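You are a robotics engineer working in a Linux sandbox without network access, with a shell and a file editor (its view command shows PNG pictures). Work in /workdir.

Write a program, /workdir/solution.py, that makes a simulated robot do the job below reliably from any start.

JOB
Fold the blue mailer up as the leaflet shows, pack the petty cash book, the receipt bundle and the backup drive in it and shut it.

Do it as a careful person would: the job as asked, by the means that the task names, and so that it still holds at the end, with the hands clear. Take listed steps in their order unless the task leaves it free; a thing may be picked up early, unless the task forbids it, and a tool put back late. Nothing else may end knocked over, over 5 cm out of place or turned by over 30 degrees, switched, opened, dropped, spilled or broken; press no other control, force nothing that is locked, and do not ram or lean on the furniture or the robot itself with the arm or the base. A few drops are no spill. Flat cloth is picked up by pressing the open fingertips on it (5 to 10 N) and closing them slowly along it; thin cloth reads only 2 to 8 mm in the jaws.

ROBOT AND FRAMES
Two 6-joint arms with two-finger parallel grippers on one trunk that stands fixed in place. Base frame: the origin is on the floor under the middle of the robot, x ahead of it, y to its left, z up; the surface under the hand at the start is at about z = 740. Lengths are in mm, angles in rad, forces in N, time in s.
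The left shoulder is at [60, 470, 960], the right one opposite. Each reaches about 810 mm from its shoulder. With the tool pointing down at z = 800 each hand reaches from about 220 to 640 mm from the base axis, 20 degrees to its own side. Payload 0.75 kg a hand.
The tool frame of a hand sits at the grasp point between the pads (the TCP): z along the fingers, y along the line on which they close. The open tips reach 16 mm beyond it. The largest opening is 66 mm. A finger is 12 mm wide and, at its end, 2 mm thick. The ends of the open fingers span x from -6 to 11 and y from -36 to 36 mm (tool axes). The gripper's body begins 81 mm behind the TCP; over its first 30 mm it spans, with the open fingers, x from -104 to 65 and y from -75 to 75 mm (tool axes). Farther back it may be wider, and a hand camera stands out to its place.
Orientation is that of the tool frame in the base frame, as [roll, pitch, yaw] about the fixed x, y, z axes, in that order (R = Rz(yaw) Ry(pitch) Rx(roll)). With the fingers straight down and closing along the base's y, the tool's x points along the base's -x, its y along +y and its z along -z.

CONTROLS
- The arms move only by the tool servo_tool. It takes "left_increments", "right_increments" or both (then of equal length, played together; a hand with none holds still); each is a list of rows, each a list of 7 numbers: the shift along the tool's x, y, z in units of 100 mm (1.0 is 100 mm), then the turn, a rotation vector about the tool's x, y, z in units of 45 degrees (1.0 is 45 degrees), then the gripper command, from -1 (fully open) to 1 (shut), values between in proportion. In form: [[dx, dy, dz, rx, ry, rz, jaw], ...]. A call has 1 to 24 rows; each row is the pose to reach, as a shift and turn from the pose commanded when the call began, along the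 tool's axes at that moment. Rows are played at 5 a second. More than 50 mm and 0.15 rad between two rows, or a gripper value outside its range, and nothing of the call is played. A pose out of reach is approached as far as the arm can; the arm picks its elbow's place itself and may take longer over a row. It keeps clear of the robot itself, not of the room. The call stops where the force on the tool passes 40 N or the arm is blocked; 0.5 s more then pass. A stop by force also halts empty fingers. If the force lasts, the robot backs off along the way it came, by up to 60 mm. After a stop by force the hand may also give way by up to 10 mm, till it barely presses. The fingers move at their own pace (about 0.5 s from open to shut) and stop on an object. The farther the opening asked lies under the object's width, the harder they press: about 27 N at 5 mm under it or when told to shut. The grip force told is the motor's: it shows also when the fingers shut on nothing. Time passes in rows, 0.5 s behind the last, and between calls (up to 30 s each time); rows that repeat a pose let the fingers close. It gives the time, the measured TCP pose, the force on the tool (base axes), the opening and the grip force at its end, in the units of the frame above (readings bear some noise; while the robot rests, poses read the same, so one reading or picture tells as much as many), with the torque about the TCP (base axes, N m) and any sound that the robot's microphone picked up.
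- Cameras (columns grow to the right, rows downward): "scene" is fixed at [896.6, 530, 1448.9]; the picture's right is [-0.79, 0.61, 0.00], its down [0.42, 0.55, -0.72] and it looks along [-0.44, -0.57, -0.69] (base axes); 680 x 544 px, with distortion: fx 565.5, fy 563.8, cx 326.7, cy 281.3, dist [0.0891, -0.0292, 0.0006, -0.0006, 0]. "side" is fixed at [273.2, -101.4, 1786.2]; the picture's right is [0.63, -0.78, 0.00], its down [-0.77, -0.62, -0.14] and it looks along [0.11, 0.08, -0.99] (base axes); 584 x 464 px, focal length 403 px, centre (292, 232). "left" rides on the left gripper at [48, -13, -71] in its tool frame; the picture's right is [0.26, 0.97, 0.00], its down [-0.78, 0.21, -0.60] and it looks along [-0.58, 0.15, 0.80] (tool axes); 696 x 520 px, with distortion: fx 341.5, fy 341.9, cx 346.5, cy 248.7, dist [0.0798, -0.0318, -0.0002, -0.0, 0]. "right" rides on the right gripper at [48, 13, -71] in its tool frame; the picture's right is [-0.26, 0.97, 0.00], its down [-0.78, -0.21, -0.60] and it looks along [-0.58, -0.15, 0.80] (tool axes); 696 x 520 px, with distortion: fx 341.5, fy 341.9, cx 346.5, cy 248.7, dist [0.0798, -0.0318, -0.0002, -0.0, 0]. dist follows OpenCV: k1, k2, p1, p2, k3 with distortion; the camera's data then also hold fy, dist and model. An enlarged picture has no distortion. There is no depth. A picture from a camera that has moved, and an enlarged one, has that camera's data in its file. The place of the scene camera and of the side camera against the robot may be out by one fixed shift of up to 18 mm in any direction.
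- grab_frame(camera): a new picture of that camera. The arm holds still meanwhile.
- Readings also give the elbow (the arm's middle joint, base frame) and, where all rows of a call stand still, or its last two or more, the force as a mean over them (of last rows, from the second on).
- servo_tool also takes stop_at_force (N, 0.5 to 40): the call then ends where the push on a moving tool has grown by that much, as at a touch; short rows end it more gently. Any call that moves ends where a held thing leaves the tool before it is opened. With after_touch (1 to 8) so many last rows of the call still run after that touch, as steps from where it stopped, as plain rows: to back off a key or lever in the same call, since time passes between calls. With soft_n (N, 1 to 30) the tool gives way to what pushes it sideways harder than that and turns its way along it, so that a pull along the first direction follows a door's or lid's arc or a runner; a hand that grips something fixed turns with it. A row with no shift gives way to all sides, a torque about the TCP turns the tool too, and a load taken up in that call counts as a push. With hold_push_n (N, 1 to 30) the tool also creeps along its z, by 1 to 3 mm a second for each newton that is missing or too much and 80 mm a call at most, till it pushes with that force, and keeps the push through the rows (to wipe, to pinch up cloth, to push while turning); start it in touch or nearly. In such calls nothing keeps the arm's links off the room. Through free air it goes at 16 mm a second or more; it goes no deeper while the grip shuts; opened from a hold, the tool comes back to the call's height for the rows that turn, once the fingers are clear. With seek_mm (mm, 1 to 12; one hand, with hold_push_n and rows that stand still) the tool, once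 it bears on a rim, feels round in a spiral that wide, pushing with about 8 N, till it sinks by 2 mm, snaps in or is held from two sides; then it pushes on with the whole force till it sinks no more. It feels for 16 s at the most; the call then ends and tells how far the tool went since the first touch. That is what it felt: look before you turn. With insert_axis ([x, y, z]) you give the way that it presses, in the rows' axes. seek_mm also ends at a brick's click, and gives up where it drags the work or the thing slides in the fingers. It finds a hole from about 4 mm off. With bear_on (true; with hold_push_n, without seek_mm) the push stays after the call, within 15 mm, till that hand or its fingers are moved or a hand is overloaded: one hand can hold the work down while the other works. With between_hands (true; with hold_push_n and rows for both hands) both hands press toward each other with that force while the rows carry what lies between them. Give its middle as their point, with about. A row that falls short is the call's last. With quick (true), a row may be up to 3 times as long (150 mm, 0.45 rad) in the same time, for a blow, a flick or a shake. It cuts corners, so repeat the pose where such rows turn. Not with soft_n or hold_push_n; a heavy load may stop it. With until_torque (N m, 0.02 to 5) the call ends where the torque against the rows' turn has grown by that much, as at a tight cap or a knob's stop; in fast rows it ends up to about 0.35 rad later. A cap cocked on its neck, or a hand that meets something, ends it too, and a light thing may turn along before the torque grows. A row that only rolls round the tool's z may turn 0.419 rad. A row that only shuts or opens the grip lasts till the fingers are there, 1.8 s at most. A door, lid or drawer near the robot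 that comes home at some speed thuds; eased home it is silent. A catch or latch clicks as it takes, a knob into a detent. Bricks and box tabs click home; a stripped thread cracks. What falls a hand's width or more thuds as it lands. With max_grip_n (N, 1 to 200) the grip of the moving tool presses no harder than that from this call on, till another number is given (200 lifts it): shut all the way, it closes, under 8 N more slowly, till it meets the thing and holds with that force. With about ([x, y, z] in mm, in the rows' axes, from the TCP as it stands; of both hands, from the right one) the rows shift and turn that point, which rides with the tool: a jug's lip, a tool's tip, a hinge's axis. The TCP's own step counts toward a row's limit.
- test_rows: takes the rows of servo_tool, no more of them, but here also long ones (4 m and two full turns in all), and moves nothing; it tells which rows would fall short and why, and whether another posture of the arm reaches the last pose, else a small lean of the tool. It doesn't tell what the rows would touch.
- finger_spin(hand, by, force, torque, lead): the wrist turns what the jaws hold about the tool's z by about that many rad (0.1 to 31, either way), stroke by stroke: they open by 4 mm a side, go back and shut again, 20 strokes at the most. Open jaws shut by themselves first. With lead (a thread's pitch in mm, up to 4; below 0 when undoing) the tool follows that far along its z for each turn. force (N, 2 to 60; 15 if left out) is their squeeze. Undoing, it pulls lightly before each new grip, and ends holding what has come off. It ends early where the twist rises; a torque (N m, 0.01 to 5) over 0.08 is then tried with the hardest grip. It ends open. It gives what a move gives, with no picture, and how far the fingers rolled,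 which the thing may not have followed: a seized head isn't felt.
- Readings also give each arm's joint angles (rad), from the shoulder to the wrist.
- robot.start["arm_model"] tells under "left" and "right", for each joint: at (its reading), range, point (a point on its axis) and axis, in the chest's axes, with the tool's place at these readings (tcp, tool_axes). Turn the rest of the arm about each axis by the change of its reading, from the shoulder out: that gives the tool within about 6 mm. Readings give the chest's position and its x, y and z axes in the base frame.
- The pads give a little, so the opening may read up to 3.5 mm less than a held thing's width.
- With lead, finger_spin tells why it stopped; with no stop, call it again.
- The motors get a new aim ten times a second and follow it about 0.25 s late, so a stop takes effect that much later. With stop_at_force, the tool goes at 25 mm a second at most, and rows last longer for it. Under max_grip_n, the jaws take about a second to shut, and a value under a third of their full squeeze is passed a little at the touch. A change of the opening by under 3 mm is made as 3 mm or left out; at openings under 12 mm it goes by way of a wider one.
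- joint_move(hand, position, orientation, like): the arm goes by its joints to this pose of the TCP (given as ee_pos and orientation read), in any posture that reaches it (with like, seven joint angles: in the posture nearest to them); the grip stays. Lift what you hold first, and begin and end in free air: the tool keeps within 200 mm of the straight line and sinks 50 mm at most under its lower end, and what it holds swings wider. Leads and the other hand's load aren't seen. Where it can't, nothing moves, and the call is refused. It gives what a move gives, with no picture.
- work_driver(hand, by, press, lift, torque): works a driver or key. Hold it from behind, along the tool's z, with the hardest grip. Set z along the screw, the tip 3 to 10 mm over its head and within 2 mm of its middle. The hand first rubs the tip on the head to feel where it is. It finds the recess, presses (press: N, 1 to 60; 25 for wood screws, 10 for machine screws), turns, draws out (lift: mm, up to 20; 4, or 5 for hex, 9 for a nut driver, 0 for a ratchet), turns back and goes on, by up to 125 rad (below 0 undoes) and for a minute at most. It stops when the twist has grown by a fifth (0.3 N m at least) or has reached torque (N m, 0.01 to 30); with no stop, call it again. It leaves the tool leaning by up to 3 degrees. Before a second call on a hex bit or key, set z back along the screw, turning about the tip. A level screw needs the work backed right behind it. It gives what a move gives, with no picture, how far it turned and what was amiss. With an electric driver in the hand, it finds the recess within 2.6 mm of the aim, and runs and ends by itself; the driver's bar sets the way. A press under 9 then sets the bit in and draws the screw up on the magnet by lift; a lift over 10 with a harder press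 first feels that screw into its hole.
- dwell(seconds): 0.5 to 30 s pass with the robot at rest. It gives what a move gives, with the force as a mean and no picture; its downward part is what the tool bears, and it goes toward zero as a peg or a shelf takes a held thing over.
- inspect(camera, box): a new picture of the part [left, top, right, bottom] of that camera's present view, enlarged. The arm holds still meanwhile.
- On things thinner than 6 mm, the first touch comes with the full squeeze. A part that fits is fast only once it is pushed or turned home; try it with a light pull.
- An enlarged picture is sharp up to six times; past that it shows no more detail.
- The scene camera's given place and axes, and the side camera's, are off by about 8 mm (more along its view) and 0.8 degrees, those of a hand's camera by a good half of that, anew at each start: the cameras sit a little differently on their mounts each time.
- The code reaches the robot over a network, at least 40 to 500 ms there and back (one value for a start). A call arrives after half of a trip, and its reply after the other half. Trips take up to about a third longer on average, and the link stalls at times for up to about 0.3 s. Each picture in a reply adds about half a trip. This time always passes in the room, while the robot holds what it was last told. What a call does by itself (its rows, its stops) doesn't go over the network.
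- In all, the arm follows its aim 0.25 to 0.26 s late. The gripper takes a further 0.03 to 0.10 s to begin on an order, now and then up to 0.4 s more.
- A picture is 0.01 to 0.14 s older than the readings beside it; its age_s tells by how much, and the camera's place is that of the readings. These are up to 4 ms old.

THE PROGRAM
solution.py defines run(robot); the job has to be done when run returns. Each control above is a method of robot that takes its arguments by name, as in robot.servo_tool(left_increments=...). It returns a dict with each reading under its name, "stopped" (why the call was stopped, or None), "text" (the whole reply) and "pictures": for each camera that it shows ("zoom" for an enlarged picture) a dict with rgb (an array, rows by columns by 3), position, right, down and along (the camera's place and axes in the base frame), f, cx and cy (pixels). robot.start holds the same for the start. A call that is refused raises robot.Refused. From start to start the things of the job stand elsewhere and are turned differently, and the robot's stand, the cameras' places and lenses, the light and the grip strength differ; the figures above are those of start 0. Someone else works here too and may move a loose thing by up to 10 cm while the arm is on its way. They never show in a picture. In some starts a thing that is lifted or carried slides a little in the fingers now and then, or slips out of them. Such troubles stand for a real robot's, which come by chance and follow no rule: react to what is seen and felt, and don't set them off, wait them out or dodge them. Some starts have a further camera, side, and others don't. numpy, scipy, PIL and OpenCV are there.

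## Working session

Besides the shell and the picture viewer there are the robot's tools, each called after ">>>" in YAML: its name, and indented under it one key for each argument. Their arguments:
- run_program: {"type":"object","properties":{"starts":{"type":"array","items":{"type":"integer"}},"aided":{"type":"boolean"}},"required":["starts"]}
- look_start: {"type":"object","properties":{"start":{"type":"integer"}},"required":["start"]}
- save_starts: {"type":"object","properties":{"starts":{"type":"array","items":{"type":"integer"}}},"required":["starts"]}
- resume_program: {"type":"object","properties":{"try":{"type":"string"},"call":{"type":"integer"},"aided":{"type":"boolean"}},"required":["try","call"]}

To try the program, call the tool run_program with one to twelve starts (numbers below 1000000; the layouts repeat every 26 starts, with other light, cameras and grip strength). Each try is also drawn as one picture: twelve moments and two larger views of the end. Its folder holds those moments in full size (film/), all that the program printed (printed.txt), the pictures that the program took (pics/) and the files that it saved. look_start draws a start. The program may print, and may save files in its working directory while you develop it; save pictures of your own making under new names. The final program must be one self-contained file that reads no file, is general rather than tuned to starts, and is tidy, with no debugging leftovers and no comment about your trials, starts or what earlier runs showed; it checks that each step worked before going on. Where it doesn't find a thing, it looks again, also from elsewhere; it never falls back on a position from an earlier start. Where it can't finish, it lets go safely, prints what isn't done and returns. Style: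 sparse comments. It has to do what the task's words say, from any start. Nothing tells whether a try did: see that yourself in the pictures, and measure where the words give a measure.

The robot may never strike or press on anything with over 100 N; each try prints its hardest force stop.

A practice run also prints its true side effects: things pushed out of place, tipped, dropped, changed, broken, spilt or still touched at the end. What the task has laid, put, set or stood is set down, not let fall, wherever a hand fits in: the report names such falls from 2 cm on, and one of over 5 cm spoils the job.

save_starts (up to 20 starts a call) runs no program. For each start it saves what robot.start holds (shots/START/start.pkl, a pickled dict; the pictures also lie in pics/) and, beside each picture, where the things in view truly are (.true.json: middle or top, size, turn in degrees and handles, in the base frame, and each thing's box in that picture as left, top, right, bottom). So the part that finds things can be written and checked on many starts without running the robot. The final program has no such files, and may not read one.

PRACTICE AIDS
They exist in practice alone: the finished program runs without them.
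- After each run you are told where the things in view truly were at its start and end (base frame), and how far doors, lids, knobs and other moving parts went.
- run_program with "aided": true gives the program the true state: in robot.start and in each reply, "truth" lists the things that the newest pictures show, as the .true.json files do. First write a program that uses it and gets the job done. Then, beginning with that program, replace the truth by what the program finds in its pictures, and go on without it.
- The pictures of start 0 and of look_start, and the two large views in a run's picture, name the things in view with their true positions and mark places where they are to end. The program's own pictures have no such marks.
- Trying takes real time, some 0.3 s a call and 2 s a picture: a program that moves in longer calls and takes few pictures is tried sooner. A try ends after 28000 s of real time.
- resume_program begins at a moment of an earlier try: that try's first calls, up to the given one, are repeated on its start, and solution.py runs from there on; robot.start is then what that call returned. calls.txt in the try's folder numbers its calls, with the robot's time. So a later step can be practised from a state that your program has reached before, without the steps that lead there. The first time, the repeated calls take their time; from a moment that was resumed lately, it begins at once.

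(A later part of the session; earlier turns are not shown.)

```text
truly, parts that move: blue mailer right lid wing turns from 90 (shut) to 0 (open) degrees: 0 at the start, 0 to 159.5 on the way, 94.2 at the end; blue mailer right back ear turns from 90 (shut) to 0 (open) degrees: 0 at the start, -35.6 to 147 on the way, 89.6 at the end; blue mailer left outer wall turns from 90 (shut) to 0 (open) degrees: 0 at the start, -0.1 to 90.4 on the way, 89.6 at the end; blue mailer left back ear turns from 90 (shut) to 0 (open) degrees: 0 at the start, -35.6 to 144.6 on the way, 89.6 at the end; blue mailer left wall top turns from 90 (shut) to 0 (open) degrees: 0 at the start, 0 to 99 on the way, 93.6 at the end; blue mailer back wall turns from 90 (shut) to 0 (open) degrees: -0 at the start, -0 to 150.1 on the way, 91.1 at the end; blue mailer left inner wall turns from 90 (shut) to 0 (open) degrees: 0 at the start, -0.1 to 112.5 on the way, 85.8 at the end; blue mailer left front ear turns from 90 (shut) to 0 (open) degrees: -0 at the start, -47.3 to 143.4 on the way, 89.6 at the end
DONE t=1012 helped 0

start 60: the program ran to its end; ended at 1275 s after 829 calls; force stops 1, the hardest at 40 N; side effects: none; picture: runs/053_start60/film.png
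truly, at the start (base frame, mm): blue mailer middle [299.0, -71.0, 741.0], turned -59.0 degrees; petty cash book middle [626.0, -284.0, 748.0], turned 74.0 degrees; blue mailer inside top [302.0, -69.0, 743.0], turned -59.0 degrees; receipt bundle middle [483.0, -341.0, 748.0], turned -127.0 degrees; backup drive middle [607.0, 218.0, 748.0], turned 24.0 degrees; blue mailer left back ear middle [316.0, 96.0, 741.0], turned to 0.0 degrees (shut 90.0, open 0.0); blue mailer right inner wall middle [410.0, -258.0, 741.0], turned to 0.0 degrees (shut 90.0, open 0.0); blue mailer left lid wing middle [410.0, 138.0, 741.0], turned to 0.0 degrees (shut 90.0, open 0.0); blue mailer back wall middle [386.0, -19.0, 741.0], turned to -0.0 degrees (shut 90.0, open 0.0); blue mailer right wall top middle [391.0, -226.0, 741.0], turned to 0.0 degrees (shut 90.0, open 0.0); blue mailer left outer wall middle [226.0, 52.0, 741.0], turned to 0.0 degrees (shut 90.0, open 0.0); blue mailer lid middle [471.0, 31.0, 741.0], turned to 0.0 degrees (shut 90.0, open 0.0); blue mailer right outer wall middle [372.0, -194.0, 741.0], turned to 0.0 degrees (shut 90.0, open 0.0); blue mailer left wall top middle [207.0, 85.0, 741.0], turned to 0.0 degrees (shut 90.0, open 0.0); blue mailer right front ear middle [282.0, -238.0, 741.0], turned to -0.0 degrees (shut 90.0, open 0.0); blue mailer left inner wall middle [188.0, 117.0, 741.0], turned to 0.0 degrees (shut 90.0, open 0.0)
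truly, at the end (base frame, mm): blue mailer middle [391.0, -1.0, 741.0], turned -89.0 degrees; petty cash book middle [382.0, -10.0, 751.0], turned -179.0 degrees; blue mailer inside top [395.0, -1.0, 743.0], turned -89.0 degrees; receipt bundle middle [381.0, -18.0, 766.0], turned -179.0 degrees; backup drive middle [379.0, 5.0, 781.0], turned 1.0 degrees; blue mailer left wall top middle [388.0, 104.0, 811.0], turned to 81.2 degrees (shut 90.0, open 0.0); blue mailer right wall top middle [394.0, -107.0, 811.0], turned to 87.7 degrees (shut 90.0, open 0.0); blue mailer left front ear middle [352.0, 103.0, 775.0], turned to 89.6 degrees (shut 90.0, open 0.0); blue mailer right front ear middle [357.0, -107.0, 775.0], turned to 89.6 degrees (shut 90.0, open 0.0); blue mailer left lid wing middle [389.0, 96.0, 782.0], turned to 90.0 degrees (shut 90.0, open 0.0); blue mailer left outer wall middle [388.0, 107.0, 776.0], turned to 89.7 degrees (shut 90.0, open 0.0); blue mailer left inner wall middle [389.0, 100.0, 778.0], turned to 98.2 degrees (shut 90.0, open 0.0); blue mailer right lid wing middle [394.0, -97.0, 782.0], turned to 93.7 degrees (shut 90.0, open 0.0); blue mailer right outer wall middle [394.0, -110.0, 776.0], turned to 89.6 degrees (shut 90.0, open 0.0); blue mailer right inner wall middle [394.0, -103.0, 777.0], turned to 91.7 degrees (shut 90.0, open 0.0); blue mailer left back ear middle [424.0, 105.0, 774.0], turned to 89.6 degrees (shut 90.0, open 0.0)
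truly, parts that move: blue mailer left back ear turns from 90 (shut) to 0 (open) degrees: 0 at the start, -26.3 to 147.2 on the way, 89.6 at the end; blue mailer right inner wall turns from 90 (shut) to 0 (open) degrees: 0 at the start, 0 to 112.5 on the way, 91.7 at the end; blue mailer left lid wing turns from 90 (shut) to 0 (open) degrees: 0 at the start, -17.7 to 157.9 on the way, 90 at the end; blue mailer back wall turns from 90 (shut) to 0 (open) degrees: -0 at the start, -0 to 147.3 on the way, 91.1 at the end; blue mailer right wall top turns from 90 (shut) to 0 (open) degrees: 0 at the start, 0 to 87.9 on the way, 87.7 at the end; blue mailer left outer wall turns from 90 (shut) to 0 (open) degrees: 0 at the start, -0.5 to 90.4 on the way, 89.7 at the end; blue mailer lid turns from 90 (shut) to 0 (open) degrees: 0 at the start, -1.4 to 91 on the way, 90.9 at the end; blue mailer right outer wall turns from 90 (shut) to 0 (open) degrees: 0 at the start, 0 to 90.4 on the way, 89.6 at the end
Trouble with rolling a side wall in: stopped in row 1 (right hand): the force on the tool passed its limit at 40 N (the readings are from after the stop); the commanded pose is now the measured one
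DONE t=1275 helped 0

start 37: the program ran to its end; ended at 1041 s after 810 calls; force stops 0; side effects: none; picture: runs/053_start37/film.png
truly, at the start (base frame, mm): blue mailer middle [298.0, -14.0, 741.0], turned -79.0 degrees; petty cash book middle [631.0, -244.0, 748.0], turned -77.0 degrees; blue mailer inside top [302.0, -13.0, 743.0], turned -79.0 degrees; receipt bundle middle [498.0, -290.0, 748.0], turned 160.0 degrees; backup drive middle [634.0, 226.0, 748.0], turned -5.0 degrees; blue mailer right outer wall middle [325.0, -154.0, 741.0], turned to 0.0 degrees (shut 90.0, open 0.0); blue mailer right wall top middle [332.0, -191.0, 741.0], turned to 0.0 degrees (shut 90.0, open 0.0); blue mailer right inner wall middle [339.0, -228.0, 741.0], turned to 0.0 degrees (shut 90.0, open 0.0); blue mailer right back ear middle [422.0, -128.0, 741.0], turned to 0.0 degrees (shut 90.0, open 0.0); blue mailer right front ear middle [226.0, -165.0, 741.0], turned to -0.0 degrees (shut 90.0, open 0.0); blue mailer left outer wall middle [272.0, 127.0, 741.0], turned to 0.0 degrees (shut 90.0, open 0.0); blue mailer back wall middle [398.0, 5.0, 741.0], turned to -0.0 degrees (shut 90.0, open 0.0); blue mailer front wall middle [199.0, -33.0, 741.0], turned to 0.0 degrees (shut 90.0, open 0.0); blue mailer left wall top middle [265.0, 164.0, 741.0], turned to 0.0 degrees (shut 90.0, open 0.0); blue mailer left back ear middle [371.0, 137.0, 741.0], turned to 0.0 degrees (shut 90.0, open 0.0); blue mailer left front ear middle [175.0, 100.0, 741.0], turned to -0.0 degrees (shut 90.0, open 0.0)
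truly, at the end (base frame, mm): blue mailer middle [406.0, -5.0, 741.0], turned -89.0 degrees; petty cash book middle [398.0, -18.0, 751.0], turned 0.0 degrees; blue mailer inside top [410.0, -5.0, 743.0], turned -89.0 degrees; receipt bundle middle [396.0, -17.0, 766.0], turned -179.0 degrees; backup drive middle [391.0, -2.0, 781.0], turned -1.0 degrees; blue mailer right wall top middle [408.0, -110.0, 810.0], turned to 90.6 degrees (shut 90.0, open 0.0); blue mailer left wall top middle [405.0, 100.0, 810.0], turned to 94.6 degrees (shut 90.0, open 0.0); blue mailer left front ear middle [368.0, 100.0, 775.0], turned to 89.6 degrees (shut 90.0, open 0.0); blue mailer right front ear middle [371.0, -111.0, 775.0], turned to 89.6 degrees (shut 90.0, open 0.0); blue mailer left lid wing middle [405.0, 92.0, 782.0], turned to 89.8 degrees (shut 90.0, open 0.0); blue mailer right lid wing middle [408.0, -101.0, 782.0], turned to 91.9 degrees (shut 90.0, open 0.0); blue mailer left outer wall middle [405.0, 104.0, 776.0], turned to 89.6 degrees (shut 90.0, open 0.0); blue mailer right outer wall middle [408.0, -114.0, 776.0], turned to 89.6 degrees (shut 90.0, open 0.0); blue mailer right inner wall middle [408.0, -106.0, 776.0], turned to 88.8 degrees (shut 90.0, open 0.0); blue mailer left inner wall middle [405.0, 96.0, 776.0], turned to 84.8 degrees (shut 90.0, open 0.0); blue mailer right back ear middle [444.0, -110.0, 774.0], turned to 89.6 degrees (shut 90.0, open 0.0)
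truly, parts that move: blue mailer right outer wall turns from 90 (shut) to 0 (open) degrees: 0 at the start, 0 to 90.4 on the way, 89.6 at the end; blue mailer right wall top turns from 90 (shut) to 0 (open) degrees: 0 at the start, 0 to 99.3 on the way, 90.6 at the end; blue mailer right inner wall turns from 90 (shut) to 0 (open) degrees: 0 at the start, 0 to 111.7 on the way, 88.8 at the end; blue mailer right back ear turns from 90 (shut) to 0 (open) degrees: 0 at the start, -36.3 to 147.8 on the way, 89.6 at the end; blue mailer right front ear turns from 90 (shut) to 0 (open) degrees: -0 at the start, -49 to 143 on the way, 89.6 at the end; blue mailer left outer wall turns from 90 (shut) to 0 (open) degrees: 0 at the start, 0 to 90.4 on the way, 89.6 at the end; blue mailer back wall turns from 90 (shut) to 0 (open) degrees: -0 at the start, -0 to 150.4 on the way, 91.1 at the end; blue mailer front wall turns from 90 (shut) to 0 (open) degrees: 0 at the start, 0 to 152.4 on the way, 89.3 at the end
DONE t=1041 helped 0

start 38: the program ran to its end; ended at 1059 s after 817 calls; force stops 0; side effects: none; picture: runs/053_start38/film.png
truly, at the start (base frame, mm): blue mailer middle [281.0, 16.0, 741.0], turned -103.0 degrees; petty cash book middle [638.0, -227.0, 748.0], turned -79.0 degrees; blue mailer inside top [284.0, 15.0, 743.0], turned -103.0 degrees; receipt bundle middle [415.0, -321.0, 748.0], turned -132.0 degrees; backup drive middle [665.0, 239.0, 748.0], turned -63.0 degrees; blue mailer right back ear middle [347.0, -139.0, 741.0], turned to 0.0 degrees (shut 90.0, open 0.0); blue mailer right lid wing middle [449.0, -150.0, 741.0], turned to 0.0 degrees (shut 90.0, open 0.0); blue mailer right wall top middle [239.0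, -160.0, 741.0], turned to 0.0 degrees (shut 90.0, open 0.0); blue mailer right outer wall middle [248.0, -124.0, 741.0], turned to 0.0 degrees (shut 90.0, open 0.0); blue mailer right inner wall middle [231.0, -197.0, 741.0], turned to 0.0 degrees (shut 90.0, open 0.0); blue mailer back wall middle [379.0, -8.0, 741.0], turned to -0.0 degrees (shut 90.0, open 0.0); blue mailer lid middle [476.0, -30.0, 741.0], turned to 0.0 degrees (shut 90.0, open 0.0); blue mailer left outer wall middle [313.0, 155.0, 741.0], turned to 0.0 degrees (shut 90.0, open 0.0); blue mailer left back ear middle [409.0, 124.0, 741.0], turned to 0.0 degrees (shut 90.0, open 0.0); blue mailer left wall top middle [322.0, 192.0, 741.0], turned to 0.0 degrees (shut 90.0, open 0.0); blue mailer left inner wall middle [331.0, 228.0, 741.0], turned to 0.0 degrees (shut 90.0, open 0.0)
truly, at the end (base frame, mm): blue mailer middle [403.0, -2.0, 741.0], turned -93.0 degrees; petty cash book middle [393.0, -11.0, 751.0], turned -4.0 degrees; blue mailer inside top [407.0, -2.0, 743.0], turned -93.0 degrees; receipt bundle middle [393.0, -13.0, 766.0], turned 176.0 degrees; backup drive middle [392.0, 3.0, 781.0], turned -4.0 degrees; blue mailer right wall top middle [396.0, -107.0, 810.0], turned to 91.5 degrees (shut 90.0, open 0.0); blue mailer left wall top middle [409.0, 103.0, 810.0], turned to 93.5 degrees (shut 90.0, open 0.0); blue mailer right front ear middle [360.0, -104.0, 775.0], turned to 89.6 degrees (shut 90.0, open 0.0); blue mailer left front ear middle [372.0, 105.0, 775.0], turned to 89.6 degrees (shut 90.0, open 0.0); blue mailer right lid wing middle [397.0, -97.0, 782.0], turned to 92.6 degrees (shut 90.0, open 0.0); blue mailer right outer wall middle [396.0, -110.0, 776.0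], turned to 89.6 degrees (shut 90.0, open 0.0); blue mailer left lid wing middle [409.0, 94.0, 782.0], turned to 92.1 degrees (shut 90.0, open 0.0); blue mailer left outer wall middle [409.0, 107.0, 776.0], turned to 89.6 degrees (shut 90.0, open 0.0); blue mailer right inner wall middle [397.0, -103.0, 776.0], turned to 87.9 degrees (shut 90.0, open 0.0); blue mailer left inner wall middle [409.0, 99.0, 776.0], turned to 85.9 degrees (shut 90.0, open 0.0); blue mailer right back ear middle [432.0, -109.0, 774.0], turned to 89.6 degrees (shut 90.0, open 0.0)
truly, parts that move: blue mailer right back ear turns from 90 (shut) to 0 (open) degrees: 0 at the start, -36.9 to 148.9 on the way, 89.6 at the end; blue mailer right lid wing turns from 90 (shut) to 0 (open) degrees: 0 at the start, 0 to 156.3 on the way, 92.6 at the end; blue mailer right wall top turns from 90 (shut) to 0 (open) degrees: 0 at the start, 0 to 99.7 on the way, 91.5 at the end; blue mailer right outer wall turns from 90 (shut) to 0 (open) degrees: 0 at the start, 0 to 90.4 on the way, 89.6 at the end; blue mailer right inner wall turns from 90 (shut) to 0 (open) degrees: 0 at the start, 0 to 112.5 on the way, 87.9 at the end; blue mailer back wall turns from 90 (shut) to 0 (open) degrees: -0 at the start, -0 to 150.6 on the way, 91.1 at the end; blue mailer lid turns from 90 (shut) to 0 (open) degrees: 0 at the start, -2.8 to 90.9 on the way, 90.9 at the end; blue mailer left outer wall turns from 90 (shut) to 0 (open) degrees: 0 at the start, 0 to 90.4 on the way, 89.6 at the end
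DONE t=1059 helped 1

start 40: the program ran to its end; ended at 1166 s after 856 calls; force stops 1, the hardest at 40 N; side effects: none; picture: runs/053_start40/film.png
truly, at the start (base frame, mm): blue mailer middle [278.0, -8.0, 741.0], turned -72.0 degrees; petty cash book middle [569.0, -243.0, 748.0], turned 74.0 degrees; blue mailer inside top [282.0, -7.0, 743.0], turned -72.0 degrees; receipt bundle middle [438.0, -347.0, 748.0], turned -8.0 degrees; backup drive middle [656.0, 235.0, 748.0], turned -32.0 degrees; blue mailer back wall middle [374.0, 23.0, 741.0], turned to -0.0 degrees (shut 90.0, open 0.0); blue mailer left back ear middle [332.0, 151.0, 741.0], turned to 0.0 degrees (shut 90.0, open 0.0); blue mailer left outer wall middle [234.0, 128.0, 741.0], turned to 0.0 degrees (shut 90.0, open 0.0); blue mailer lid middle [469.0, 53.0, 741.0], turned to 0.0 degrees (shut 90.0, open 0.0); blue mailer left lid wing middle [432.0, 171.0, 741.0], turned to 0.0 degrees (shut 90.0, open 0.0); blue mailer right inner wall middle [345.0, -216.0, 741.0], turned to 0.0 degrees (shut 90.0, open 0.0); blue mailer left wall top middle [223.0, 164.0, 741.0], turned to 0.0 degrees (shut 90.0, open 0.0); blue mailer right wall top middle [334.0, -180.0, 741.0], turned to 0.0 degrees (shut 90.0, open 0.0); blue mailer right outer wall middle [322.0, -144.0, 741.0], turned to 0.0 degrees (shut 90.0, open 0.0); blue mailer right back ear middle [414.0, -106.0, 741.0], turned to 0.0 degrees (shut 90.0, open 0.0); blue mailer left inner wall middle [211.0, 199.0, 741.0], turned to 0.0 degrees (shut 90.0, open 0.0)
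truly, at the end (base frame, mm): blue mailer middle [393.0, 1.0, 741.0], turned -89.0 degrees; petty cash book middle [384.0, -10.0, 751.0], turned -179.0 degrees; blue mailer inside top [397.0, 1.0, 743.0], turned -89.0 degrees; receipt bundle middle [382.0, -12.0, 766.0], turned 0.0 degrees; backup drive middle [381.0, 6.0, 781.0], turned 1.0 degrees; blue mailer left wall top middle [392.0, 106.0, 811.0], turned to 80.1 degrees (shut 90.0, open 0.0); blue mailer right wall top middle [395.0, -105.0, 810.0], turned to 93.2 degrees (shut 90.0, open 0.0); blue mailer right front ear middle [358.0, -105.0, 775.0], turned to 89.6 degrees (shut 90.0, open 0.0); blue mailer left lid wing middle [392.0, 96.0, 782.0], turned to 93.9 degrees (shut 90.0, open 0.0); blue mailer left outer wall middle [392.0, 109.0, 776.0], turned to 89.7 degrees (shut 90.0, open 0.0); blue mailer left inner wall middle [392.0, 102.0, 778.0], turned to 99.2 degrees (shut 90.0, open 0.0); blue mailer right lid wing middle [395.0, -96.0, 782.0], turned to 90.4 degrees (shut 90.0, open 0.0); blue mailer right outer wall middle [395.0, -108.0, 776.0], turned to 89.6 degrees (shut 90.0, open 0.0); blue mailer right inner wall middle [395.0, -101.0, 776.0], turned to 86.2 degrees (shut 90.0, open 0.0); blue mailer left back ear middle [428.0, 106.0, 774.0], turned to 89.6 degrees (shut 90.0, open 0.0); blue mailer right back ear middle [431.0, -104.0, 774.0], turned to 89.6 degrees (shut 90.0, open 0.0)
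truly, parts that move: blue mailer back wall turns from 90 (shut) to 0 (open) degrees: -0 at the start, -0 to 148.9 on the way, 91.1 at the end; blue mailer left back ear turns from 90 (shut) to 0 (open) degrees: 0 at the start, -30.4 to 148.5 on the way, 89.6 at the end; blue mailer left outer wall turns from 90 (shut) to 0 (open) degrees: 0 at the start, -0.1 to 90.4 on the way, 89.7 at the end; blue mailer lid turns from 90 (shut) to 0 (open) degrees: 0 at the start, -1.4 to 91 on the way, 90.9 at the end; blue mailer left lid wing turns from 90 (shut) to 0 (open) degrees: 0 at the start, -23.2 to 159 on the way, 93.9 at the end; blue mailer right inner wall turns from 90 (shut) to 0 (open) degrees: 0 at the start, 0 to 112.6 on the way, 86.2 at the end; blue mailer left wall top turns from 90 (shut) to 0 (open) degrees: 0 at the start, 0 to 100 on the way, 80.1 at the end; blue mailer right wall top turns from 90 (shut) to 0 (open) degrees: 0 at the start, 0 to 97.9 on the way, 93.2 at the end
Trouble with rolling a side wall in: stopped in row 1 (right hand): the force on the tool passed its limit at 40 N (the readings are from after the stop); the commanded pose is now the measured one
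Trouble with packing the backup drive: the backup drive is not where it was
Trouble with packing the backup drive: the backup drive is not where it was
Trouble with packing the backup drive: the backup drive is not where it was
Trouble with packing the backup drive: the backup drive is not where it was
DONE t=1166 helped 1

start 41: the program ran to its end; ended at 1038 s after 828 calls; force stops 0; side effects: none; picture: runs/053_start41/film.png
truly, at the start (base frame, mm): blue mailer middle [335.0, 11.0, 741.0], turned -92.0 degrees; petty cash book middle [694.0, -173.0, 748.0], turned 175.0 degrees; blue mailer inside top [339.0, 10.0, 743.0], turned -92.0 degrees; receipt bundle middle [517.0, -294.0, 748.0], turned -155.0 degrees; backup drive middle [722.0, 280.0, 748.0], turned -37.0 degrees; blue mailer right inner wall middle [327.0, -207.0, 741.0], turned to 0.0 degrees (shut 90.0, open 0.0); blue mailer left outer wall middle [341.0, 153.0, 741.0], turned to 0.0 degrees (shut 90.0, open 0.0); blue mailer right wall top middle [329.0, -170.0, 741.0], turned to 0.0 degrees (shut 90.0, open 0.0); blue mailer left wall top middle [342.0, 191.0, 741.0], turned to 0.0 degrees (shut 90.0, open 0.0); blue mailer left front ear middle [241.0, 149.0, 741.0], turned to -0.0 degrees (shut 90.0, open 0.0); blue mailer left inner wall middle [344.0, 229.0, 741.0], turned to 0.0 degrees (shut 90.0, open 0.0); blue mailer right back ear middle [430.0, -128.0, 741.0], turned to 0.0 degrees (shut 90.0, open 0.0); blue mailer right outer wall middle [330.0, -132.0, 741.0], turned to 0.0 degrees (shut 90.0, open 0.0); blue mailer left back ear middle [440.0, 142.0, 741.0], turned to 0.0 degrees (shut 90.0, open 0.0); blue mailer front wall middle [235.0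, 14.0, 741.0], turned to 0.0 degrees (shut 90.0, open 0.0); blue mailer back wall middle [437.0, 7.0, 741.0], turned to -0.0 degrees (shut 90.0, open 0.0)
truly, at the end (base frame, mm): blue mailer middle [409.0, 7.0, 741.0], turned -92.0 degrees; petty cash book middle [399.0, -3.0, 751.0], turned 178.0 degrees; blue mailer inside top [413.0, 6.0, 743.0], turned -92.0 degrees; receipt bundle middle [398.0, -8.0, 766.0], turned 179.0 degrees; backup drive middle [396.0, 13.0, 781.0], turned -1.0 degrees; blue mailer left wall top middle [412.0, 112.0, 810.0], turned to 91.7 degrees (shut 90.0, open 0.0); blue mailer right wall top middle [406.0, -99.0, 810.0], turned to 91.7 degrees (shut 90.0, open 0.0); blue mailer left front ear middle [375.0, 113.0, 775.0], turned to 89.6 degrees (shut 90.0, open 0.0); blue mailer right front ear middle [369.0, -97.0, 775.0], turned to 89.6 degrees (shut 90.0, open 0.0); blue mailer left lid wing middle [412.0, 103.0, 782.0], turned to 91.6 degrees (shut 90.0, open 0.0); blue mailer left outer wall middle [412.0, 115.0, 776.0], turned to 89.6 degrees (shut 90.0, open 0.0); blue mailer right lid wing middle [406.0, -89.0, 782.0], turned to 93.1 degrees (shut 90.0, open 0.0); blue mailer right outer wall middle [405.0, -102.0, 776.0], turned to 89.6 degrees (shut 90.0, open 0.0); blue mailer left inner wall middle [412.0, 108.0, 776.0], turned to 87.7 degrees (shut 90.0, open 0.0); blue mailer right inner wall middle [406.0, -95.0, 776.0], turned to 87.7 degrees (shut 90.0, open 0.0); blue mailer left back ear middle [448.0, 110.0, 774.0], turned to 89.6 degrees (shut 90.0, open 0.0)
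truly, parts that move: blue mailer right inner wall turns from 90 (shut) to 0 (open) degrees: 0 at the start, 0 to 112.2 on the way, 87.7 at the end; blue mailer left outer wall turns from 90 (shut) to 0 (open) degrees: 0 at the start, 0 to 90.4 on the way, 89.6 at the end; blue mailer right wall top turns from 90 (shut) to 0 (open) degrees: 0 at the start, 0 to 99.2 on the way, 91.7 at the end; blue mailer left wall top turns from 90 (shut) to 0 (open) degrees: 0 at the start, 0 to 99.8 on the way, 91.7 at the end; blue mailer left front ear turns from 90 (shut) to 0 (open) degrees: -0 at the start, -47.6 to 144.3 on the way, 89.6 at the end; blue mailer left inner wall turns from 90 (shut) to 0 (open) degrees: 0 at the start, 0 to 111.4 on the way, 87.7 at the end; blue mailer right back ear turns from 90 (shut) to 0 (open) degrees: 0 at the start, -30.8 to 146.9 on the way, 89.6 at the end; blue mailer right outer wall turns from 90 (shut) to 0 (open) degrees: 0 at the start, 0 to 90.4 on the way, 89.6 at the end
DONE t=1038 helped 0

start 42: the program ran to its end; ended at 1196 s after 840 calls; force stops 0; side effects: none; picture: runs/053_start42/film.png
truly, at the start (base frame, mm): blue mailer middle [310.0, -78.0, 741.0], turned -74.0 degrees; petty cash book middle [659.0, -300.0, 748.0], turned 110.0 degrees; blue mailer inside top [313.0, -77.0, 743.0], turned -74.0 degrees; receipt bundle middle [484.0, -442.0, 748.0], turned -7.0 degrees; backup drive middle [675.0, 164.0, 748.0], turned 21.0 degrees; blue mailer right inner wall middle [368.0, -288.0, 741.0], turned to 0.0 degrees (shut 90.0, open 0.0); blue mailer right wall top middle [358.0, -253.0, 741.0], turned to 0.0 degrees (shut 90.0, open 0.0); blue mailer right outer wall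 middle [348.0, -216.0, 741.0], turned to 0.0 degrees (shut 90.0, open 0.0); blue mailer right front ear middle [250.0, -235.0, 741.0], turned to -0.0 degrees (shut 90.0, open 0.0); blue mailer left outer wall middle [271.0, 60.0, 741.0], turned to 0.0 degrees (shut 90.0, open 0.0); blue mailer right back ear middle [442.0, -182.0, 741.0], turned to 0.0 degrees (shut 90.0, open 0.0); blue mailer left wall top middle [261.0, 96.0, 741.0], turned to 0.0 degrees (shut 90.0, open 0.0); blue mailer left inner wall middle [251.0, 132.0, 741.0], turned to 0.0 degrees (shut 90.0, open 0.0); blue mailer left back ear middle [370.0, 79.0, 741.0], turned to 0.0 degrees (shut 90.0, open 0.0); blue mailer left front ear middle [177.0, 25.0, 741.0], turned to -0.0 degrees (shut 90.0, open 0.0); blue mailer back wall middle [407.0, -51.0, 741.0], turned to -0.0 degrees (shut 90.0, open 0.0)
truly, at the end (base frame, mm): blue mailer middle [400.0, 1.0, 741.0], turned -92.0 degrees; petty cash book middle [391.0, -7.0, 751.0], turned 178.0 degrees; blue mailer inside top [404.0, 1.0, 743.0], turned -92.0 degrees; receipt bundle middle [389.0, -9.0, 766.0], turned -3.0 degrees; backup drive middle [387.0, 9.0, 781.0], turned -2.0 degrees; blue mailer left wall top middle [405.0, 107.0, 810.0], turned to 90.7 degrees (shut 90.0, open 0.0); blue mailer right wall top middle [396.0, -104.0, 810.0], turned to 92.5 degrees (shut 90.0, open 0.0); blue mailer left front ear middle [368.0, 108.0, 775.0], turned to 89.6 degrees (shut 90.0, open 0.0); blue mailer right front ear middle [359.0, -102.0, 775.0], turned to 89.6 degrees (shut 90.0, open 0.0); blue mailer left lid wing middle [404.0, 97.0, 782.0], turned to 93.1 degrees (shut 90.0, open 0.0); blue mailer right lid wing middle [396.0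, -94.0, 782.0], turned to 92.2 degrees (shut 90.0, open 0.0); blue mailer left outer wall middle [405.0, 110.0, 776.0], turned to 89.6 degrees (shut 90.0, open 0.0); blue mailer right outer wall middle [396.0, -107.0, 776.0], turned to 89.6 degrees (shut 90.0, open 0.0); blue mailer left inner wall middle [405.0, 103.0, 776.0], turned to 88.7 degrees (shut 90.0, open 0.0); blue mailer right inner wall middle [396.0, -100.0, 776.0], turned to 86.9 degrees (shut 90.0, open 0.0); blue mailer left back ear middle [440.0, 105.0, 774.0], turned to 89.6 degrees (shut 90.0, open 0.0)
truly, parts that move: blue mailer right inner wall turns from 90 (shut) to 0 (open) degrees: 0 at the start, 0 to 111.5 on the way, 86.9 at the end; blue mailer right wall top turns from 90 (shut) to 0 (open) degrees: 0 at the start, 0 to 99.6 on the way, 92.5 at the end; blue mailer right outer wall turns from 90 (shut) to 0 (open) degrees: 0 at the start, 0 to 90.4 on the way, 89.6 at the end; blue mailer right front ear turns from 90 (shut) to 0 (open) degrees: -0 at the start, -55.3 to 145.1 on the way, 89.6 at the end; blue mailer left outer wall turns from 90 (shut) to 0 (open) degrees: 0 at the start, -0.8 to 90.4 on the way, 89.6 at the end; blue mailer right back ear turns from 90 (shut) to 0 (open) degrees: 0 at the start, -44.2 to 147 on the way, 89.6 at the end; blue mailer left wall top turns from 90 (shut) to 0 (open) degrees: 0 at the start, 0 to 98.2 on the way, 90.7 at the end; blue mailer left inner wall turns from 90 (shut) to 0 (open) degrees: 0 at the start, -0.1 to 111.3 on the way, 88.7 at the end
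DONE t=1196 helped 0

start 69: the program ran to its end; ended at 1387 s after 841 calls; force stops 0; side effects: none; picture: runs/053_start69/film.png
truly, at the start (base frame, mm): blue mailer middle [295.0, 22.0, 741.0], turned -63.0 degrees; petty cash book middle [562.0, -191.0, 748.0], turned 52.0 degrees; blue mailer inside top [299.0, 24.0, 743.0], turned -63.0 degrees; receipt bundle middle [398.0, -339.0, 748.0], turned -172.0 degrees; backup drive middle [611.0, 273.0, 748.0], turned 147.0 degrees; blue mailer left lid wing middle [417.0, 224.0, 741.0], turned to 0.0 degrees (shut 90.0, open 0.0); blue mailer left back ear middle [322.0, 188.0, 741.0], turned to 0.0 degrees (shut 90.0, open 0.0); blue mailer back wall middle [385.0, 69.0, 741.0], turned to -0.0 degrees (shut 90.0, open 0.0); blue mailer lid middle [473.0, 114.0, 741.0], turned to 0.0 degrees (shut 90.0, open 0.0); blue mailer right inner wall middle [396.0, -172.0, 741.0], turned to 0.0 degrees (shut 90.0, open 0.0); blue mailer right wall top middle [379.0, -139.0, 741.0], turned to 0.0 degrees (shut 90.0, open 0.0); blue mailer right front ear middle [269.0, -144.0, 741.0], turned to -0.0 degrees (shut 90.0, open 0.0); blue mailer right outer wall middle [361.0, -105.0, 741.0], turned to 0.0 degrees (shut 90.0, open 0.0); blue mailer left outer wall middle [229.0, 149.0, 741.0], turned to 0.0 degrees (shut 90.0, open 0.0); blue mailer tuck flap middle [558.0, 159.0, 741.0], turned to -0.0 degrees (shut 90.0, open 0.0); blue mailer left wall top middle [212.0, 182.0, 741.0], turned to 0.0 degrees (shut 90.0, open 0.0)
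truly, at the end (base frame, mm): blue mailer middle [393.0, -4.0, 741.0], turned -93.0 degrees; petty cash book middle [382.0, -19.0, 751.0], turned -2.0 degrees; blue mailer inside top [397.0, -4.0, 743.0], turned -93.0 degrees; receipt bundle middle [379.0, -19.0, 766.0], turned 177.0 degrees; blue mailer left wall top middle [399.0, 101.0, 811.0], turned to 90.1 degrees (shut 90.0, open 0.0); blue mailer right wall top middle [387.0, -109.0, 810.0], turned to 93.5 degrees (shut 90.0, open 0.0); blue mailer left front ear middle [362.0, 103.0, 775.0], turned to 89.6 degrees (shut 90.0, open 0.0); blue mailer right front ear middle [350.0, -107.0, 775.0], turned to 89.6 degrees (shut 90.0, open 0.0); blue mailer left lid wing middle [398.0, 91.0, 782.0], turned to 94.0 degrees (shut 90.0, open 0.0); blue mailer left outer wall middle [399.0, 105.0, 776.0], turned to 89.6 degrees (shut 90.0, open 0.0); blue mailer left inner wall middle [398.0, 97.0, 776.0], turned to 89.3 degrees (shut 90.0, open 0.0); blue mailer right lid wing middle [388.0, -99.0, 782.0], turned to 93.0 degrees (shut 90.0, open 0.0); blue mailer right outer wall middle [387.0, -112.0, 776.0], turned to 89.6 degrees (shut 90.0, open 0.0); blue mailer right inner wall middle [387.0, -105.0, 776.0], turned to 85.9 degrees (shut 90.0, open 0.0); blue mailer left back ear middle [434.0, 99.0, 774.0], turned to 89.6 degrees (shut 90.0, open 0.0); blue mailer right back ear middle [423.0, -111.0, 774.0], turned to 89.6 degrees (shut 90.0, open 0.0)
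truly, parts that move: blue mailer left lid wing turns from 90 (shut) to 0 (open) degrees: 0 at the start, -16.7 to 157.9 on the way, 94 at the end; blue mailer left back ear turns from 90 (shut) to 0 (open) degrees: 0 at the start, -46.1 to 149.5 on the way, 89.6 at the end; blue mailer back wall turns from 90 (shut) to 0 (open) degrees: -0 at the start, -0 to 152.7 on the way, 91 at the end; blue mailer lid turns from 90 (shut) to 0 (open) degrees: 0 at the start, -2.1 to 91 on the way, 91 at the end; blue mailer right inner wall turns from 90 (shut) to 0 (open) degrees: 0 at the start, 0 to 112.3 on the way, 85.9 at the end; blue mailer right wall top turns from 90 (shut) to 0 (open) degrees: 0 at the start, 0 to 98.1 on the way, 93.5 at the end; blue mailer right front ear turns from 90 (shut) to 0 (open) degrees: -0 at the start, -56.1 to 148.3 on the way, 89.6 at the end; blue mailer right outer wall turns from 90 (shut) to 0 (open) degrees: 0 at the start, 0 to 90.4 on the way, 89.6 at the end
DONE t=1386 helped 0

start 44: the program ran to its end; ended at 1172 s after 872 calls; force stops 2, the hardest at 40 N; side effects: none; picture: runs/053_start44/film.png
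truly, at the start (base frame, mm): blue mailer middle [313.0, 88.0, 741.0], turned -81.0 degrees; petty cash book middle [623.0, -175.0, 748.0], turned 85.0 degrees; blue mailer inside top [317.0, 89.0, 743.0], turned -81.0 degrees; receipt bundle middle [483.0, -248.0, 748.0], turned -100.0 degrees; backup drive middle [651.0, 291.0, 748.0], turned 111.0 degrees; blue mailer left outer wall middle [291.0, 230.0, 741.0], turned to 0.0 degrees (shut 90.0, open 0.0); blue mailer back wall middle [413.0, 104.0, 741.0], turned to -0.0 degrees (shut 90.0, open 0.0); blue mailer left back ear middle [391.0, 237.0, 741.0], turned to 0.0 degrees (shut 90.0, open 0.0); blue mailer right front ear middle [235.0, -60.0, 741.0], turned to -0.0 degrees (shut 90.0, open 0.0); blue mailer right wall top middle [340.0, -90.0, 741.0], turned to 0.0 degrees (shut 90.0, open 0.0); blue mailer right outer wall middle [335.0, -53.0, 741.0], turned to 0.0 degrees (shut 90.0, open 0.0); blue mailer left wall top middle [285.0, 267.0, 741.0], turned to 0.0 degrees (shut 90.0, open 0.0); blue mailer front wall middle [213.0, 73.0, 741.0], turned to 0.0 degrees (shut 90.0, open 0.0); blue mailer right inner wall middle [346.0, -127.0, 741.0], turned to 0.0 degrees (shut 90.0, open 0.0); blue mailer left front ear middle [193.0, 207.0, 741.0], turned to -0.0 degrees (shut 90.0, open 0.0); blue mailer left inner wall middle [279.0, 304.0, 741.0], turned to 0.0 degrees (shut 90.0, open 0.0)
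truly, at the end (base frame, mm): blue mailer middle [398.0, 4.0, 741.0], turned -87.0 degrees; petty cash book middle [441.0, -401.0, 748.0], turned 67.0 degrees; blue mailer inside top [402.0, 4.0, 743.0], turned -87.0 degrees; receipt bundle middle [288.0, -405.0, 748.0], turned -112.0 degrees; backup drive middle [440.0, 487.0, 748.0], turned 131.0 degrees; blue mailer right lid wing middle [474.0, -115.0, 877.0], turned to 1.3 degrees (shut 90.0, open 0.0); blue mailer left lid wing middle [470.0, 130.0, 876.0], turned to -22.6 degrees (shut 90.0, open 0.0); blue mailer left inner wall middle [385.0, 214.0, 766.0], turned to 35.1 degrees (shut 90.0, open 0.0); blue mailer right wall top middle [404.0, -101.0, 811.0], turned to 82.5 degrees (shut 90.0, open 0.0); blue mailer left wall top middle [387.0, 185.0, 744.0], turned to 2.6 degrees (shut 90.0, open 0.0); blue mailer left front ear middle [355.0, 109.0, 775.0], turned to 85.4 degrees (shut 90.0, open 0.0); blue mailer right front ear middle [368.0, -103.0, 775.0], turned to 89.6 degrees (shut 90.0, open 0.0); blue mailer right outer wall middle [404.0, -104.0, 776.0], turned to 89.6 degrees (shut 90.0, open 0.0); blue mailer right inner wall middle [404.0, -97.0, 777.0], turned to 96.9 degrees (shut 90.0, open 0.0); blue mailer left outer wall middle [389.0, 147.0, 743.0], turned to 2.2 degrees (shut 90.0, open 0.0); blue mailer left back ear middle [429.0, 113.0, 776.0], turned to 86.8 degrees (shut 90.0, open 0.0)
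truly, parts that move: blue mailer left outer wall turns from 90 (shut) to 0 (open) degrees: 0 at the start, -0.1 to 2.2 on the way, 2.2 at the end; blue mailer back wall turns from 90 (shut) to 0 (open) degrees: -0 at the start, -0 to 148.2 on the way, 88.5 at the end; blue mailer left back ear turns from 90 (shut) to 0 (open) degrees: 0 at the start, -27.8 to 148.3 on the way, 86.8 at the end; blue mailer right front ear turns from 90 (shut) to 0 (open) degrees: -0 at the start, -51.8 to 145.6 on the way, 89.6 at the end; blue mailer right wall top turns from 90 (shut) to 0 (open) degrees: 0 at the start, 0 to 99 on the way, 82.5 at the end; blue mailer right outer wall turns from 90 (shut) to 0 (open) degrees: 0 at the start, 0 to 90.4 on the way, 89.6 at the end; blue mailer left wall top turns from 90 (shut) to 0 (open) degrees: 0 at the start, -0.5 to 16.4 on the way, 2.6 at the end; blue mailer front wall turns from 90 (shut) to 0 (open) degrees: 0 at the start, 0 to 153.2 on the way, 90.3 at the end
Trouble with rolling a side wall in: stopped in row 1 (left hand): the force on the tool passed its limit at 40 N (the readings are from after the stop); the commanded pose is now the measured one
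Trouble with rolling a side wall in: stopped in row 1 (right hand): the force on the tool passed its limit at 40 N (the readings are from after the stop); the commanded pose is now the measured one
FAIL rolling the left side in t=1150 Failed rolling a side wall in did not succeed <lambda>:1808 fold_side:1600 see_to:1898 see_to:1167

start 19: the program ran to its end; ended at 1249 s after 917 calls; force stops 0; side effects: none; picture: runs/053_start19/film.png
truly, at the start (base frame, mm): blue mailer middle [315.0, 145.0, 741.0], turned -77.0 degrees; petty cash book middle [580.0, -102.0, 748.0], turned 166.0 degrees; blue mailer inside top [319.0, 146.0, 743.0], turned -77.0 degrees; receipt bundle middle [429.0, -249.0, 748.0], turned 112.0 degrees; backup drive middle [629.0, 355.0, 748.0], turned -125.0 degrees; blue mailer right front ear middle [249.0, -9.0, 741.0], turned to -0.0 degrees (shut 90.0, open 0.0); blue mailer right wall top middle [356.0, -31.0, 741.0], turned to 0.0 degrees (shut 90.0, open 0.0); blue mailer right inner wall middle [364.0, -68.0, 741.0], turned to 0.0 degrees (shut 90.0, open 0.0); blue mailer right outer wall middle [348.0, 6.0, 741.0], turned to 0.0 degrees (shut 90.0, open 0.0); blue mailer back wall middle [414.0, 168.0, 741.0], turned to -0.0 degrees (shut 90.0, open 0.0); blue mailer front wall middle [217.0, 122.0, 741.0], turned to 0.0 degrees (shut 90.0, open 0.0); blue mailer left outer wall middle [283.0, 284.0, 741.0], turned to 0.0 degrees (shut 90.0, open 0.0); blue mailer left back ear middle [382.0, 299.0, 741.0], turned to 0.0 degrees (shut 90.0, open 0.0); blue mailer left front ear middle [188.0, 254.0, 741.0], turned to -0.0 degrees (shut 90.0, open 0.0); blue mailer left wall top middle [275.0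, 321.0, 741.0], turned to 0.0 degrees (shut 90.0, open 0.0); blue mailer right back ear middle [443.0, 36.0, 741.0], turned to 0.0 degrees (shut 90.0, open 0.0)
truly, at the end (base frame, mm): blue mailer middle [437.0, 5.0, 741.0], turned -100.0 degrees; petty cash book middle [423.0, -4.0, 751.0], turned 170.0 degrees; blue mailer inside top [441.0, 4.0, 743.0], turned -100.0 degrees; receipt bundle middle [425.0, -5.0, 766.0], turned 171.0 degrees; backup drive middle [425.0, 14.0, 781.0], turned 171.0 degrees; blue mailer right lid wing middle [415.0, -89.0, 825.0], turned to 91.6 degrees (shut 90.0, open 0.0); blue mailer right wall top middle [418.0, -98.0, 810.0], turned to 90.7 degrees (shut 90.0, open 0.0); blue mailer right outer wall middle [417.0, -102.0, 776.0], turned to 89.6 degrees (shut 90.0, open 0.0); blue mailer right inner wall middle [418.0, -95.0, 776.0], turned to 88.7 degrees (shut 90.0, open 0.0); blue mailer right back ear middle [453.0, -105.0, 774.0], turned to 89.6 degrees (shut 90.0, open 0.0); blue mailer right front ear middle [382.0, -92.0, 774.0], turned to 89.6 degrees (shut 90.0, open 0.0); blue mailer lid middle [447.0, 3.0, 846.0], turned to 56.0 degrees (shut 90.0, open 0.0); blue mailer tuck flap middle [364.0, 18.0, 873.0], turned to 47.9 degrees (shut 90.0, open 0.0); blue mailer back wall middle [502.0, -7.0, 776.0], turned to 91.0 degrees (shut 90.0, open 0.0); blue mailer front wall middle [372.0, 17.0, 776.0], turned to 90.7 degrees (shut 90.0, open 0.0); blue mailer left lid wing middle [450.0, 100.0, 825.0], turned to 93.9 degrees (shut 90.0, open 0.0)
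truly, parts that move: blue mailer right front ear turns from 90 (shut) to 0 (open) degrees: -0 at the start, -52.5 to 147.6 on the way, 89.6 at the end; blue mailer right wall top turns from 90 (shut) to 0 (open) degrees: 0 at the start, 0 to 99.8 on the way, 90.7 at the end; blue mailer right inner wall turns from 90 (shut) to 0 (open) degrees: 0 at the start, 0 to 111.2 on the way, 88.7 at the end; blue mailer right outer wall turns from 90 (shut) to 0 (open) degrees: 0 at the start, 0 to 90.4 on the way, 89.6 at the end; blue mailer back wall turns from 90 (shut) to 0 (open) degrees: -0 at the start, -0 to 151.3 on the way, 91 at the end; blue mailer front wall turns from 90 (shut) to 0 (open) degrees: 0 at the start, 0 to 153.4 on the way, 90.7 at the end; blue mailer left outer wall turns from 90 (shut) to 0 (open) degrees: 0 at the start, 0 to 90.4 on the way, 89.6 at the end; blue mailer left back ear turns from 90 (shut) to 0 (open) degrees: 0 at the start, -40.2 to 147.7 on the way, 89.6 at the end
FAIL shutting the lid t=1236 Failed shutting the lid did not succeed close:1802 see_to:1898 see_to:1167
```

```bash
cd /workdir; awk '/== 3/,0' runs/053_start44/trace.txt | cut -c1-260
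```

```text
== 3 rolling the right side in
> rolling a side wall in 0
> squaring the walls -1
561   back held [401 2 2.7] back=92 lid=5 wingR=8 |r p[ 73 -87  75] m[ 2 -3 -3] F[11  3 -5] w0 #39
574   front nudged [400 3 2.7] front=92 back=87 lid=1 |r p[-75 -51  58] m[-2 -1  0] F[-6 -7  1] w0 #40
580 obs [400 3 2.8]  #41
> lifting a side flap 2
598   squeezed [400 3 2.7]  |r p[ -10 -230    2] m[ 2 -6  0] F[ 0 -8 18] w42 #42
604   pried [401 3 2.9] topR=38 innerR=19 |r p[ -11 -201   58] m[ 1 -4 -1] F[ 0 -4 -3] w40 #43
615 obs [400 4 2.8]  #44 e.wingL+7
MARK priedR call 440
635   outer held [400 4 3.0] front=88 earBR=89 earFR=89 wingR=1 outerR=83 topR=44 |r p[-20 -76 103] m[2 0 1] F[-2 -3  3] w0 #45
639   outer free [400 4 2.8] earBR=86 earFR=86 outerR=44 topR=24 innerR=10 |r p[ -23 -182   34] m[-1 -2 -2] F[-3 -2  3] w0 #46
644   ridge [400 4 3.0] earBR=90 earFR=90 outerR=90 |r p[ -23 -115   75] m[ 0 -3 -3] F[-4 -4  2] w30 #47
651   top held [400 4 3.0] topR=99 innerR=47 |r p[ -19 -107   46] m[3 5 8] F[-2  0  5] w37 #48
657   roll [400 4 2.8] innerR=62 |r p[ -22 -100   10] m[0 2 2] F[1 3 4] w45 #49
660   pinched [401 5 2.6] topR=68 innerR=112 |r p[ -23 -104   13] m[-1  1 -2] F[ 7 12 -3] w8 #50
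665   rocked [398 3 1.8] topR=78 innerR=102 |r p[ -27 -106   11] m[-5  1 -2] F[-4 -1 10] w9 #51
668   rocked [398 3 1.8] topR=82 innerR=98 |r p[ -27 -109   11] m[-5  1 -2] F[-3  0 12] w14 ~heard: click, click #52
TROUBLE rolling a side wall in stopped in row 1 (left hand): the force on the tool passed its limit at 40 N (the readings are from after the stop); the commanded pose is now the mea attempt:1598 roll_side:1570 grip:619
671   trouble [399 6 1.8]  |l p[-14  53   5] m[0 0 0] F[0 1 0] w0 |r p[ -26 -108   12] m[0 0 0] F[-1 -2 -1] w30 ^row 1 (left hand): the force on the tool passed its limit a #53
726 obs [399 6 1.8]  #54 pics8 e.earFR-7 e.innerR+6 e.earBR-8
MARK 3 call 517
== 4 rolling the left side in
> rolling a side wall in 0
758 obs [399 6 1.9]  #55
> lifting a side flap 2
777   squeezed [399 6 1.9]  |l p[-10 228   3] m[2 3 1] F[ 3  4 19] w48 #56
784   pried [399 6 1.9]  |l p[-10 195  61] m[ 2 -1  1] F[ 0  0 -3] w0 #57
794 obs [399 6 1.9]  #58
> lifting a side flap 3.5
811   squeezed [399 6 1.8]  |l p[-12 229   3] m[0 4 1] F[-4  9 17] w46 #59
818   pried [400 5 1.6] topL=16 innerL=45 |l p[-11 198  64] m[1 2 4] F[-2  5  2] w42 #60
829 obs [400 5 1.6]  #61
MARK priedL call 578
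850   outer held [400 5 1.6]  |l p[-21  77 102] m[1 1 0] F[-3  4  2] w0 #62
854   outer free [400 5 1.6] topL=2 innerL=35 |l p[-22 183  34] m[ 0  3 -2] F[-3  3  4] w0 #63
859   ridge [400 5 1.6]  |l p[-22 113  76] m[ 0  1 -3] F[-4  4  2] w30 #64
866   top held [400 5 1.6]  |l p[-23 111  38] m[ 0 -1  0] F[-2  3  1] w36 #65
872   roll [400 5 1.6]  |l p[-22 103   7] m[0 1 0] F[0 0 2] w44 #66
876   pinched [400 5 2.0] earFL=89 |l p[-22 105  12] m[ 0  0 -3] F[  8 -10  -3] w2 #67
880   rocked [399 5 2.2]  |l p[-23 107  12] m[-1  0 -1] F[-2  3  9] w3 #68
883   rocked [399 5 2.2]  |l p[-23 111  11] m[-1  1 -2] F[-1  0 12] w7 #69
888   let go [399 5 2.1] earFL=86 |l p[-23 106  88] m[-1  3 -2] F[-2  4  0] w0 #70
892   pressed [399 5 2.1] front=91 earFL=82 |l p[ -8 115  59] m[ -3  11 -14] F[ 6  0 12] w0 #71
900 obs [399 5 2.0]  #72
> rolling a side wall in 1
MARK priedL call 648
930   outer held [399 5 2.1]  |l p[-20  76 102] m[2 0 0] F[-2  2  1] w0 #73
935   outer free [399 5 2.0]  |l p[-21 180  34] m[ 1  0 -2] F[-3  2  4] w0 #74
940   ridge [399 5 2.1]  |l p[-21 112  76] m[ 1  1 -2] F[-3  4  1] w30 #75
947   top held [399 5 2.0]  |l p[-22 111  38] m[ 0 -1  0] F[-2  3  2] w36 #76
953   roll [399 5 2.1]  |l p[-22 101   8] m[ 0 -1  0] F[ 0 -1  2] w44 #77
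957   pinched [399 5 2.7] earFL=88 |l p[-21 106  13] m[ 1  1 -2] F[  8 -10  -4] w2 #78
961   rocked [399 5 2.7]  |l p[-22 107  13] m[0 0 0] F[0 2 8] w3 #79
964   rocked [399 5 2.7]  |l p[-22 111  13] m[0 1 0] F[ 1 -1 11] w7 #80
970   let go [399 5 2.7]  |l p[-23 105  86] m[-1  2 -4] F[-2  3 -1] w0 #81
974   pressed [399 5 2.6] earFL=82 |l p[ -9 114  59] m[ -5  10 -14] F[ 8  0 12] w0 #82
981 obs [399 5 2.7]  #83
> rolling a side wall in 2
MARK priedL call 718
1012   outer held [399 5 2.7]  |l p[-21  76 101] m[ 1  0 -1] F[-2  3  3] w0 #84
1016   outer free [399 5 2.6]  |l p[-22 181  35] m[ 0  1 -1] F[-3  2  4] w0 #85
1021   ridge [399 5 2.6]  |l p[-23 113  76] m[-1  1 -2] F[-3  4  2] w30 #86
1029   top held [399 5 2.6]  |l p[-21 112  38] m[ 1  0 -1] F[-2  3  2] w36 #87
1035   roll [399 5 2.6]  |l p[-21 103   6] m[ 1  1 -1] F[ 1 -1  2] w44 #88
1038   pinched [399 4 3.0] earFL=89 |l p[-21 105  12] m[ 1  0 -3] F[  7 -10  -6] w2 #89
1043   rocked [398 6 3.2]  |l p[-23 108  12] m[-1  1 -1] F[-2  3 10] w3 #90
1046   rocked [398 6 3.2]  |l p[-23 112  11] m[-1  2 -1] F[-2  2 13] w7 #91
1052   let go [398 6 3.0] earFL=86 |l p[-22 103  89] m[ 0  0 -1] F[-4  5  0] w0 #92
1056   pressed [398 6 3.0] earFL=80 |l p[ -8 117  58] m[ -3  13 -15] F[ 9 -2 13] w0 #93
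1063 obs [398 6 3.0]  #94 e.lid-3
> rolling a side wall in 3
MARK priedL call 788
1096   outer held [399 6 3.0]  |l p[-20  77 102] m[2 2 0] F[-1  3  3] w0 #95
1100   outer free [399 6 3.0]  |l p[-23 181  35] m[-1  1 -1] F[-3  2  3] w0 #96
1105   ridge [399 6 3.0]  |l p[-21 114  75] m[ 1  2 -3] F[-4  2  2] w30 #97
1112   top held [399 6 3.0]  |l p[-22 111  39] m[ 0 -1  0] F[-2  4  1] w36 #98
1118   roll [399 6 3.0]  |l p[-23 102   7] m[-1  0 -1] F[ 0 -1  2] w44 #99
1122   pinched [399 5 3.2] earFL=88 |l p[-20 105  13] m[ 2  1 -2] F[  7 -10  -4] w2 #100
1126   rocked [398 6 3.4]  |l p[-22 107  12] m[1 0 0] F[0 1 8] w3 #101
1129   rocked [398 6 3.4]  |l p[-22 111  12] m[0 1 0] F[-1  0 13] w7 #102
TROUBLE rolling a side wall in stopped in row 1 (right hand): the force on the tool passed its limit at 40 N (the readings are from after the stop); the commanded pose is now the me attempt:1598 roll_side:1570 grip:619
1132   trouble [398 4 3.4] earFL=85 |l p[-22 109  12] m[0 0 0] F[ 1 -1  0] w24 |r p[-16 -54   3] m[0 0 0] F[-1 -2  0] w0 ^row 1 (right hand): the force on the tool passed its limit  #103
1150 obs [398 4 3.4]  #104
FAIL rolling the left side in t=1150 Failed rolling a side wall in did not succeed <lambda>:1808 fold_side:1600 see_to:1898 see_to:1167
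1150   failed [398 4 3.4]  |l p[-44 286 192] m[ 0 -1  2] F[ 5 -3  0] w65 |r p[ -48 -283  190] m[0 0 0] F[6 2 0] w66 #105
```

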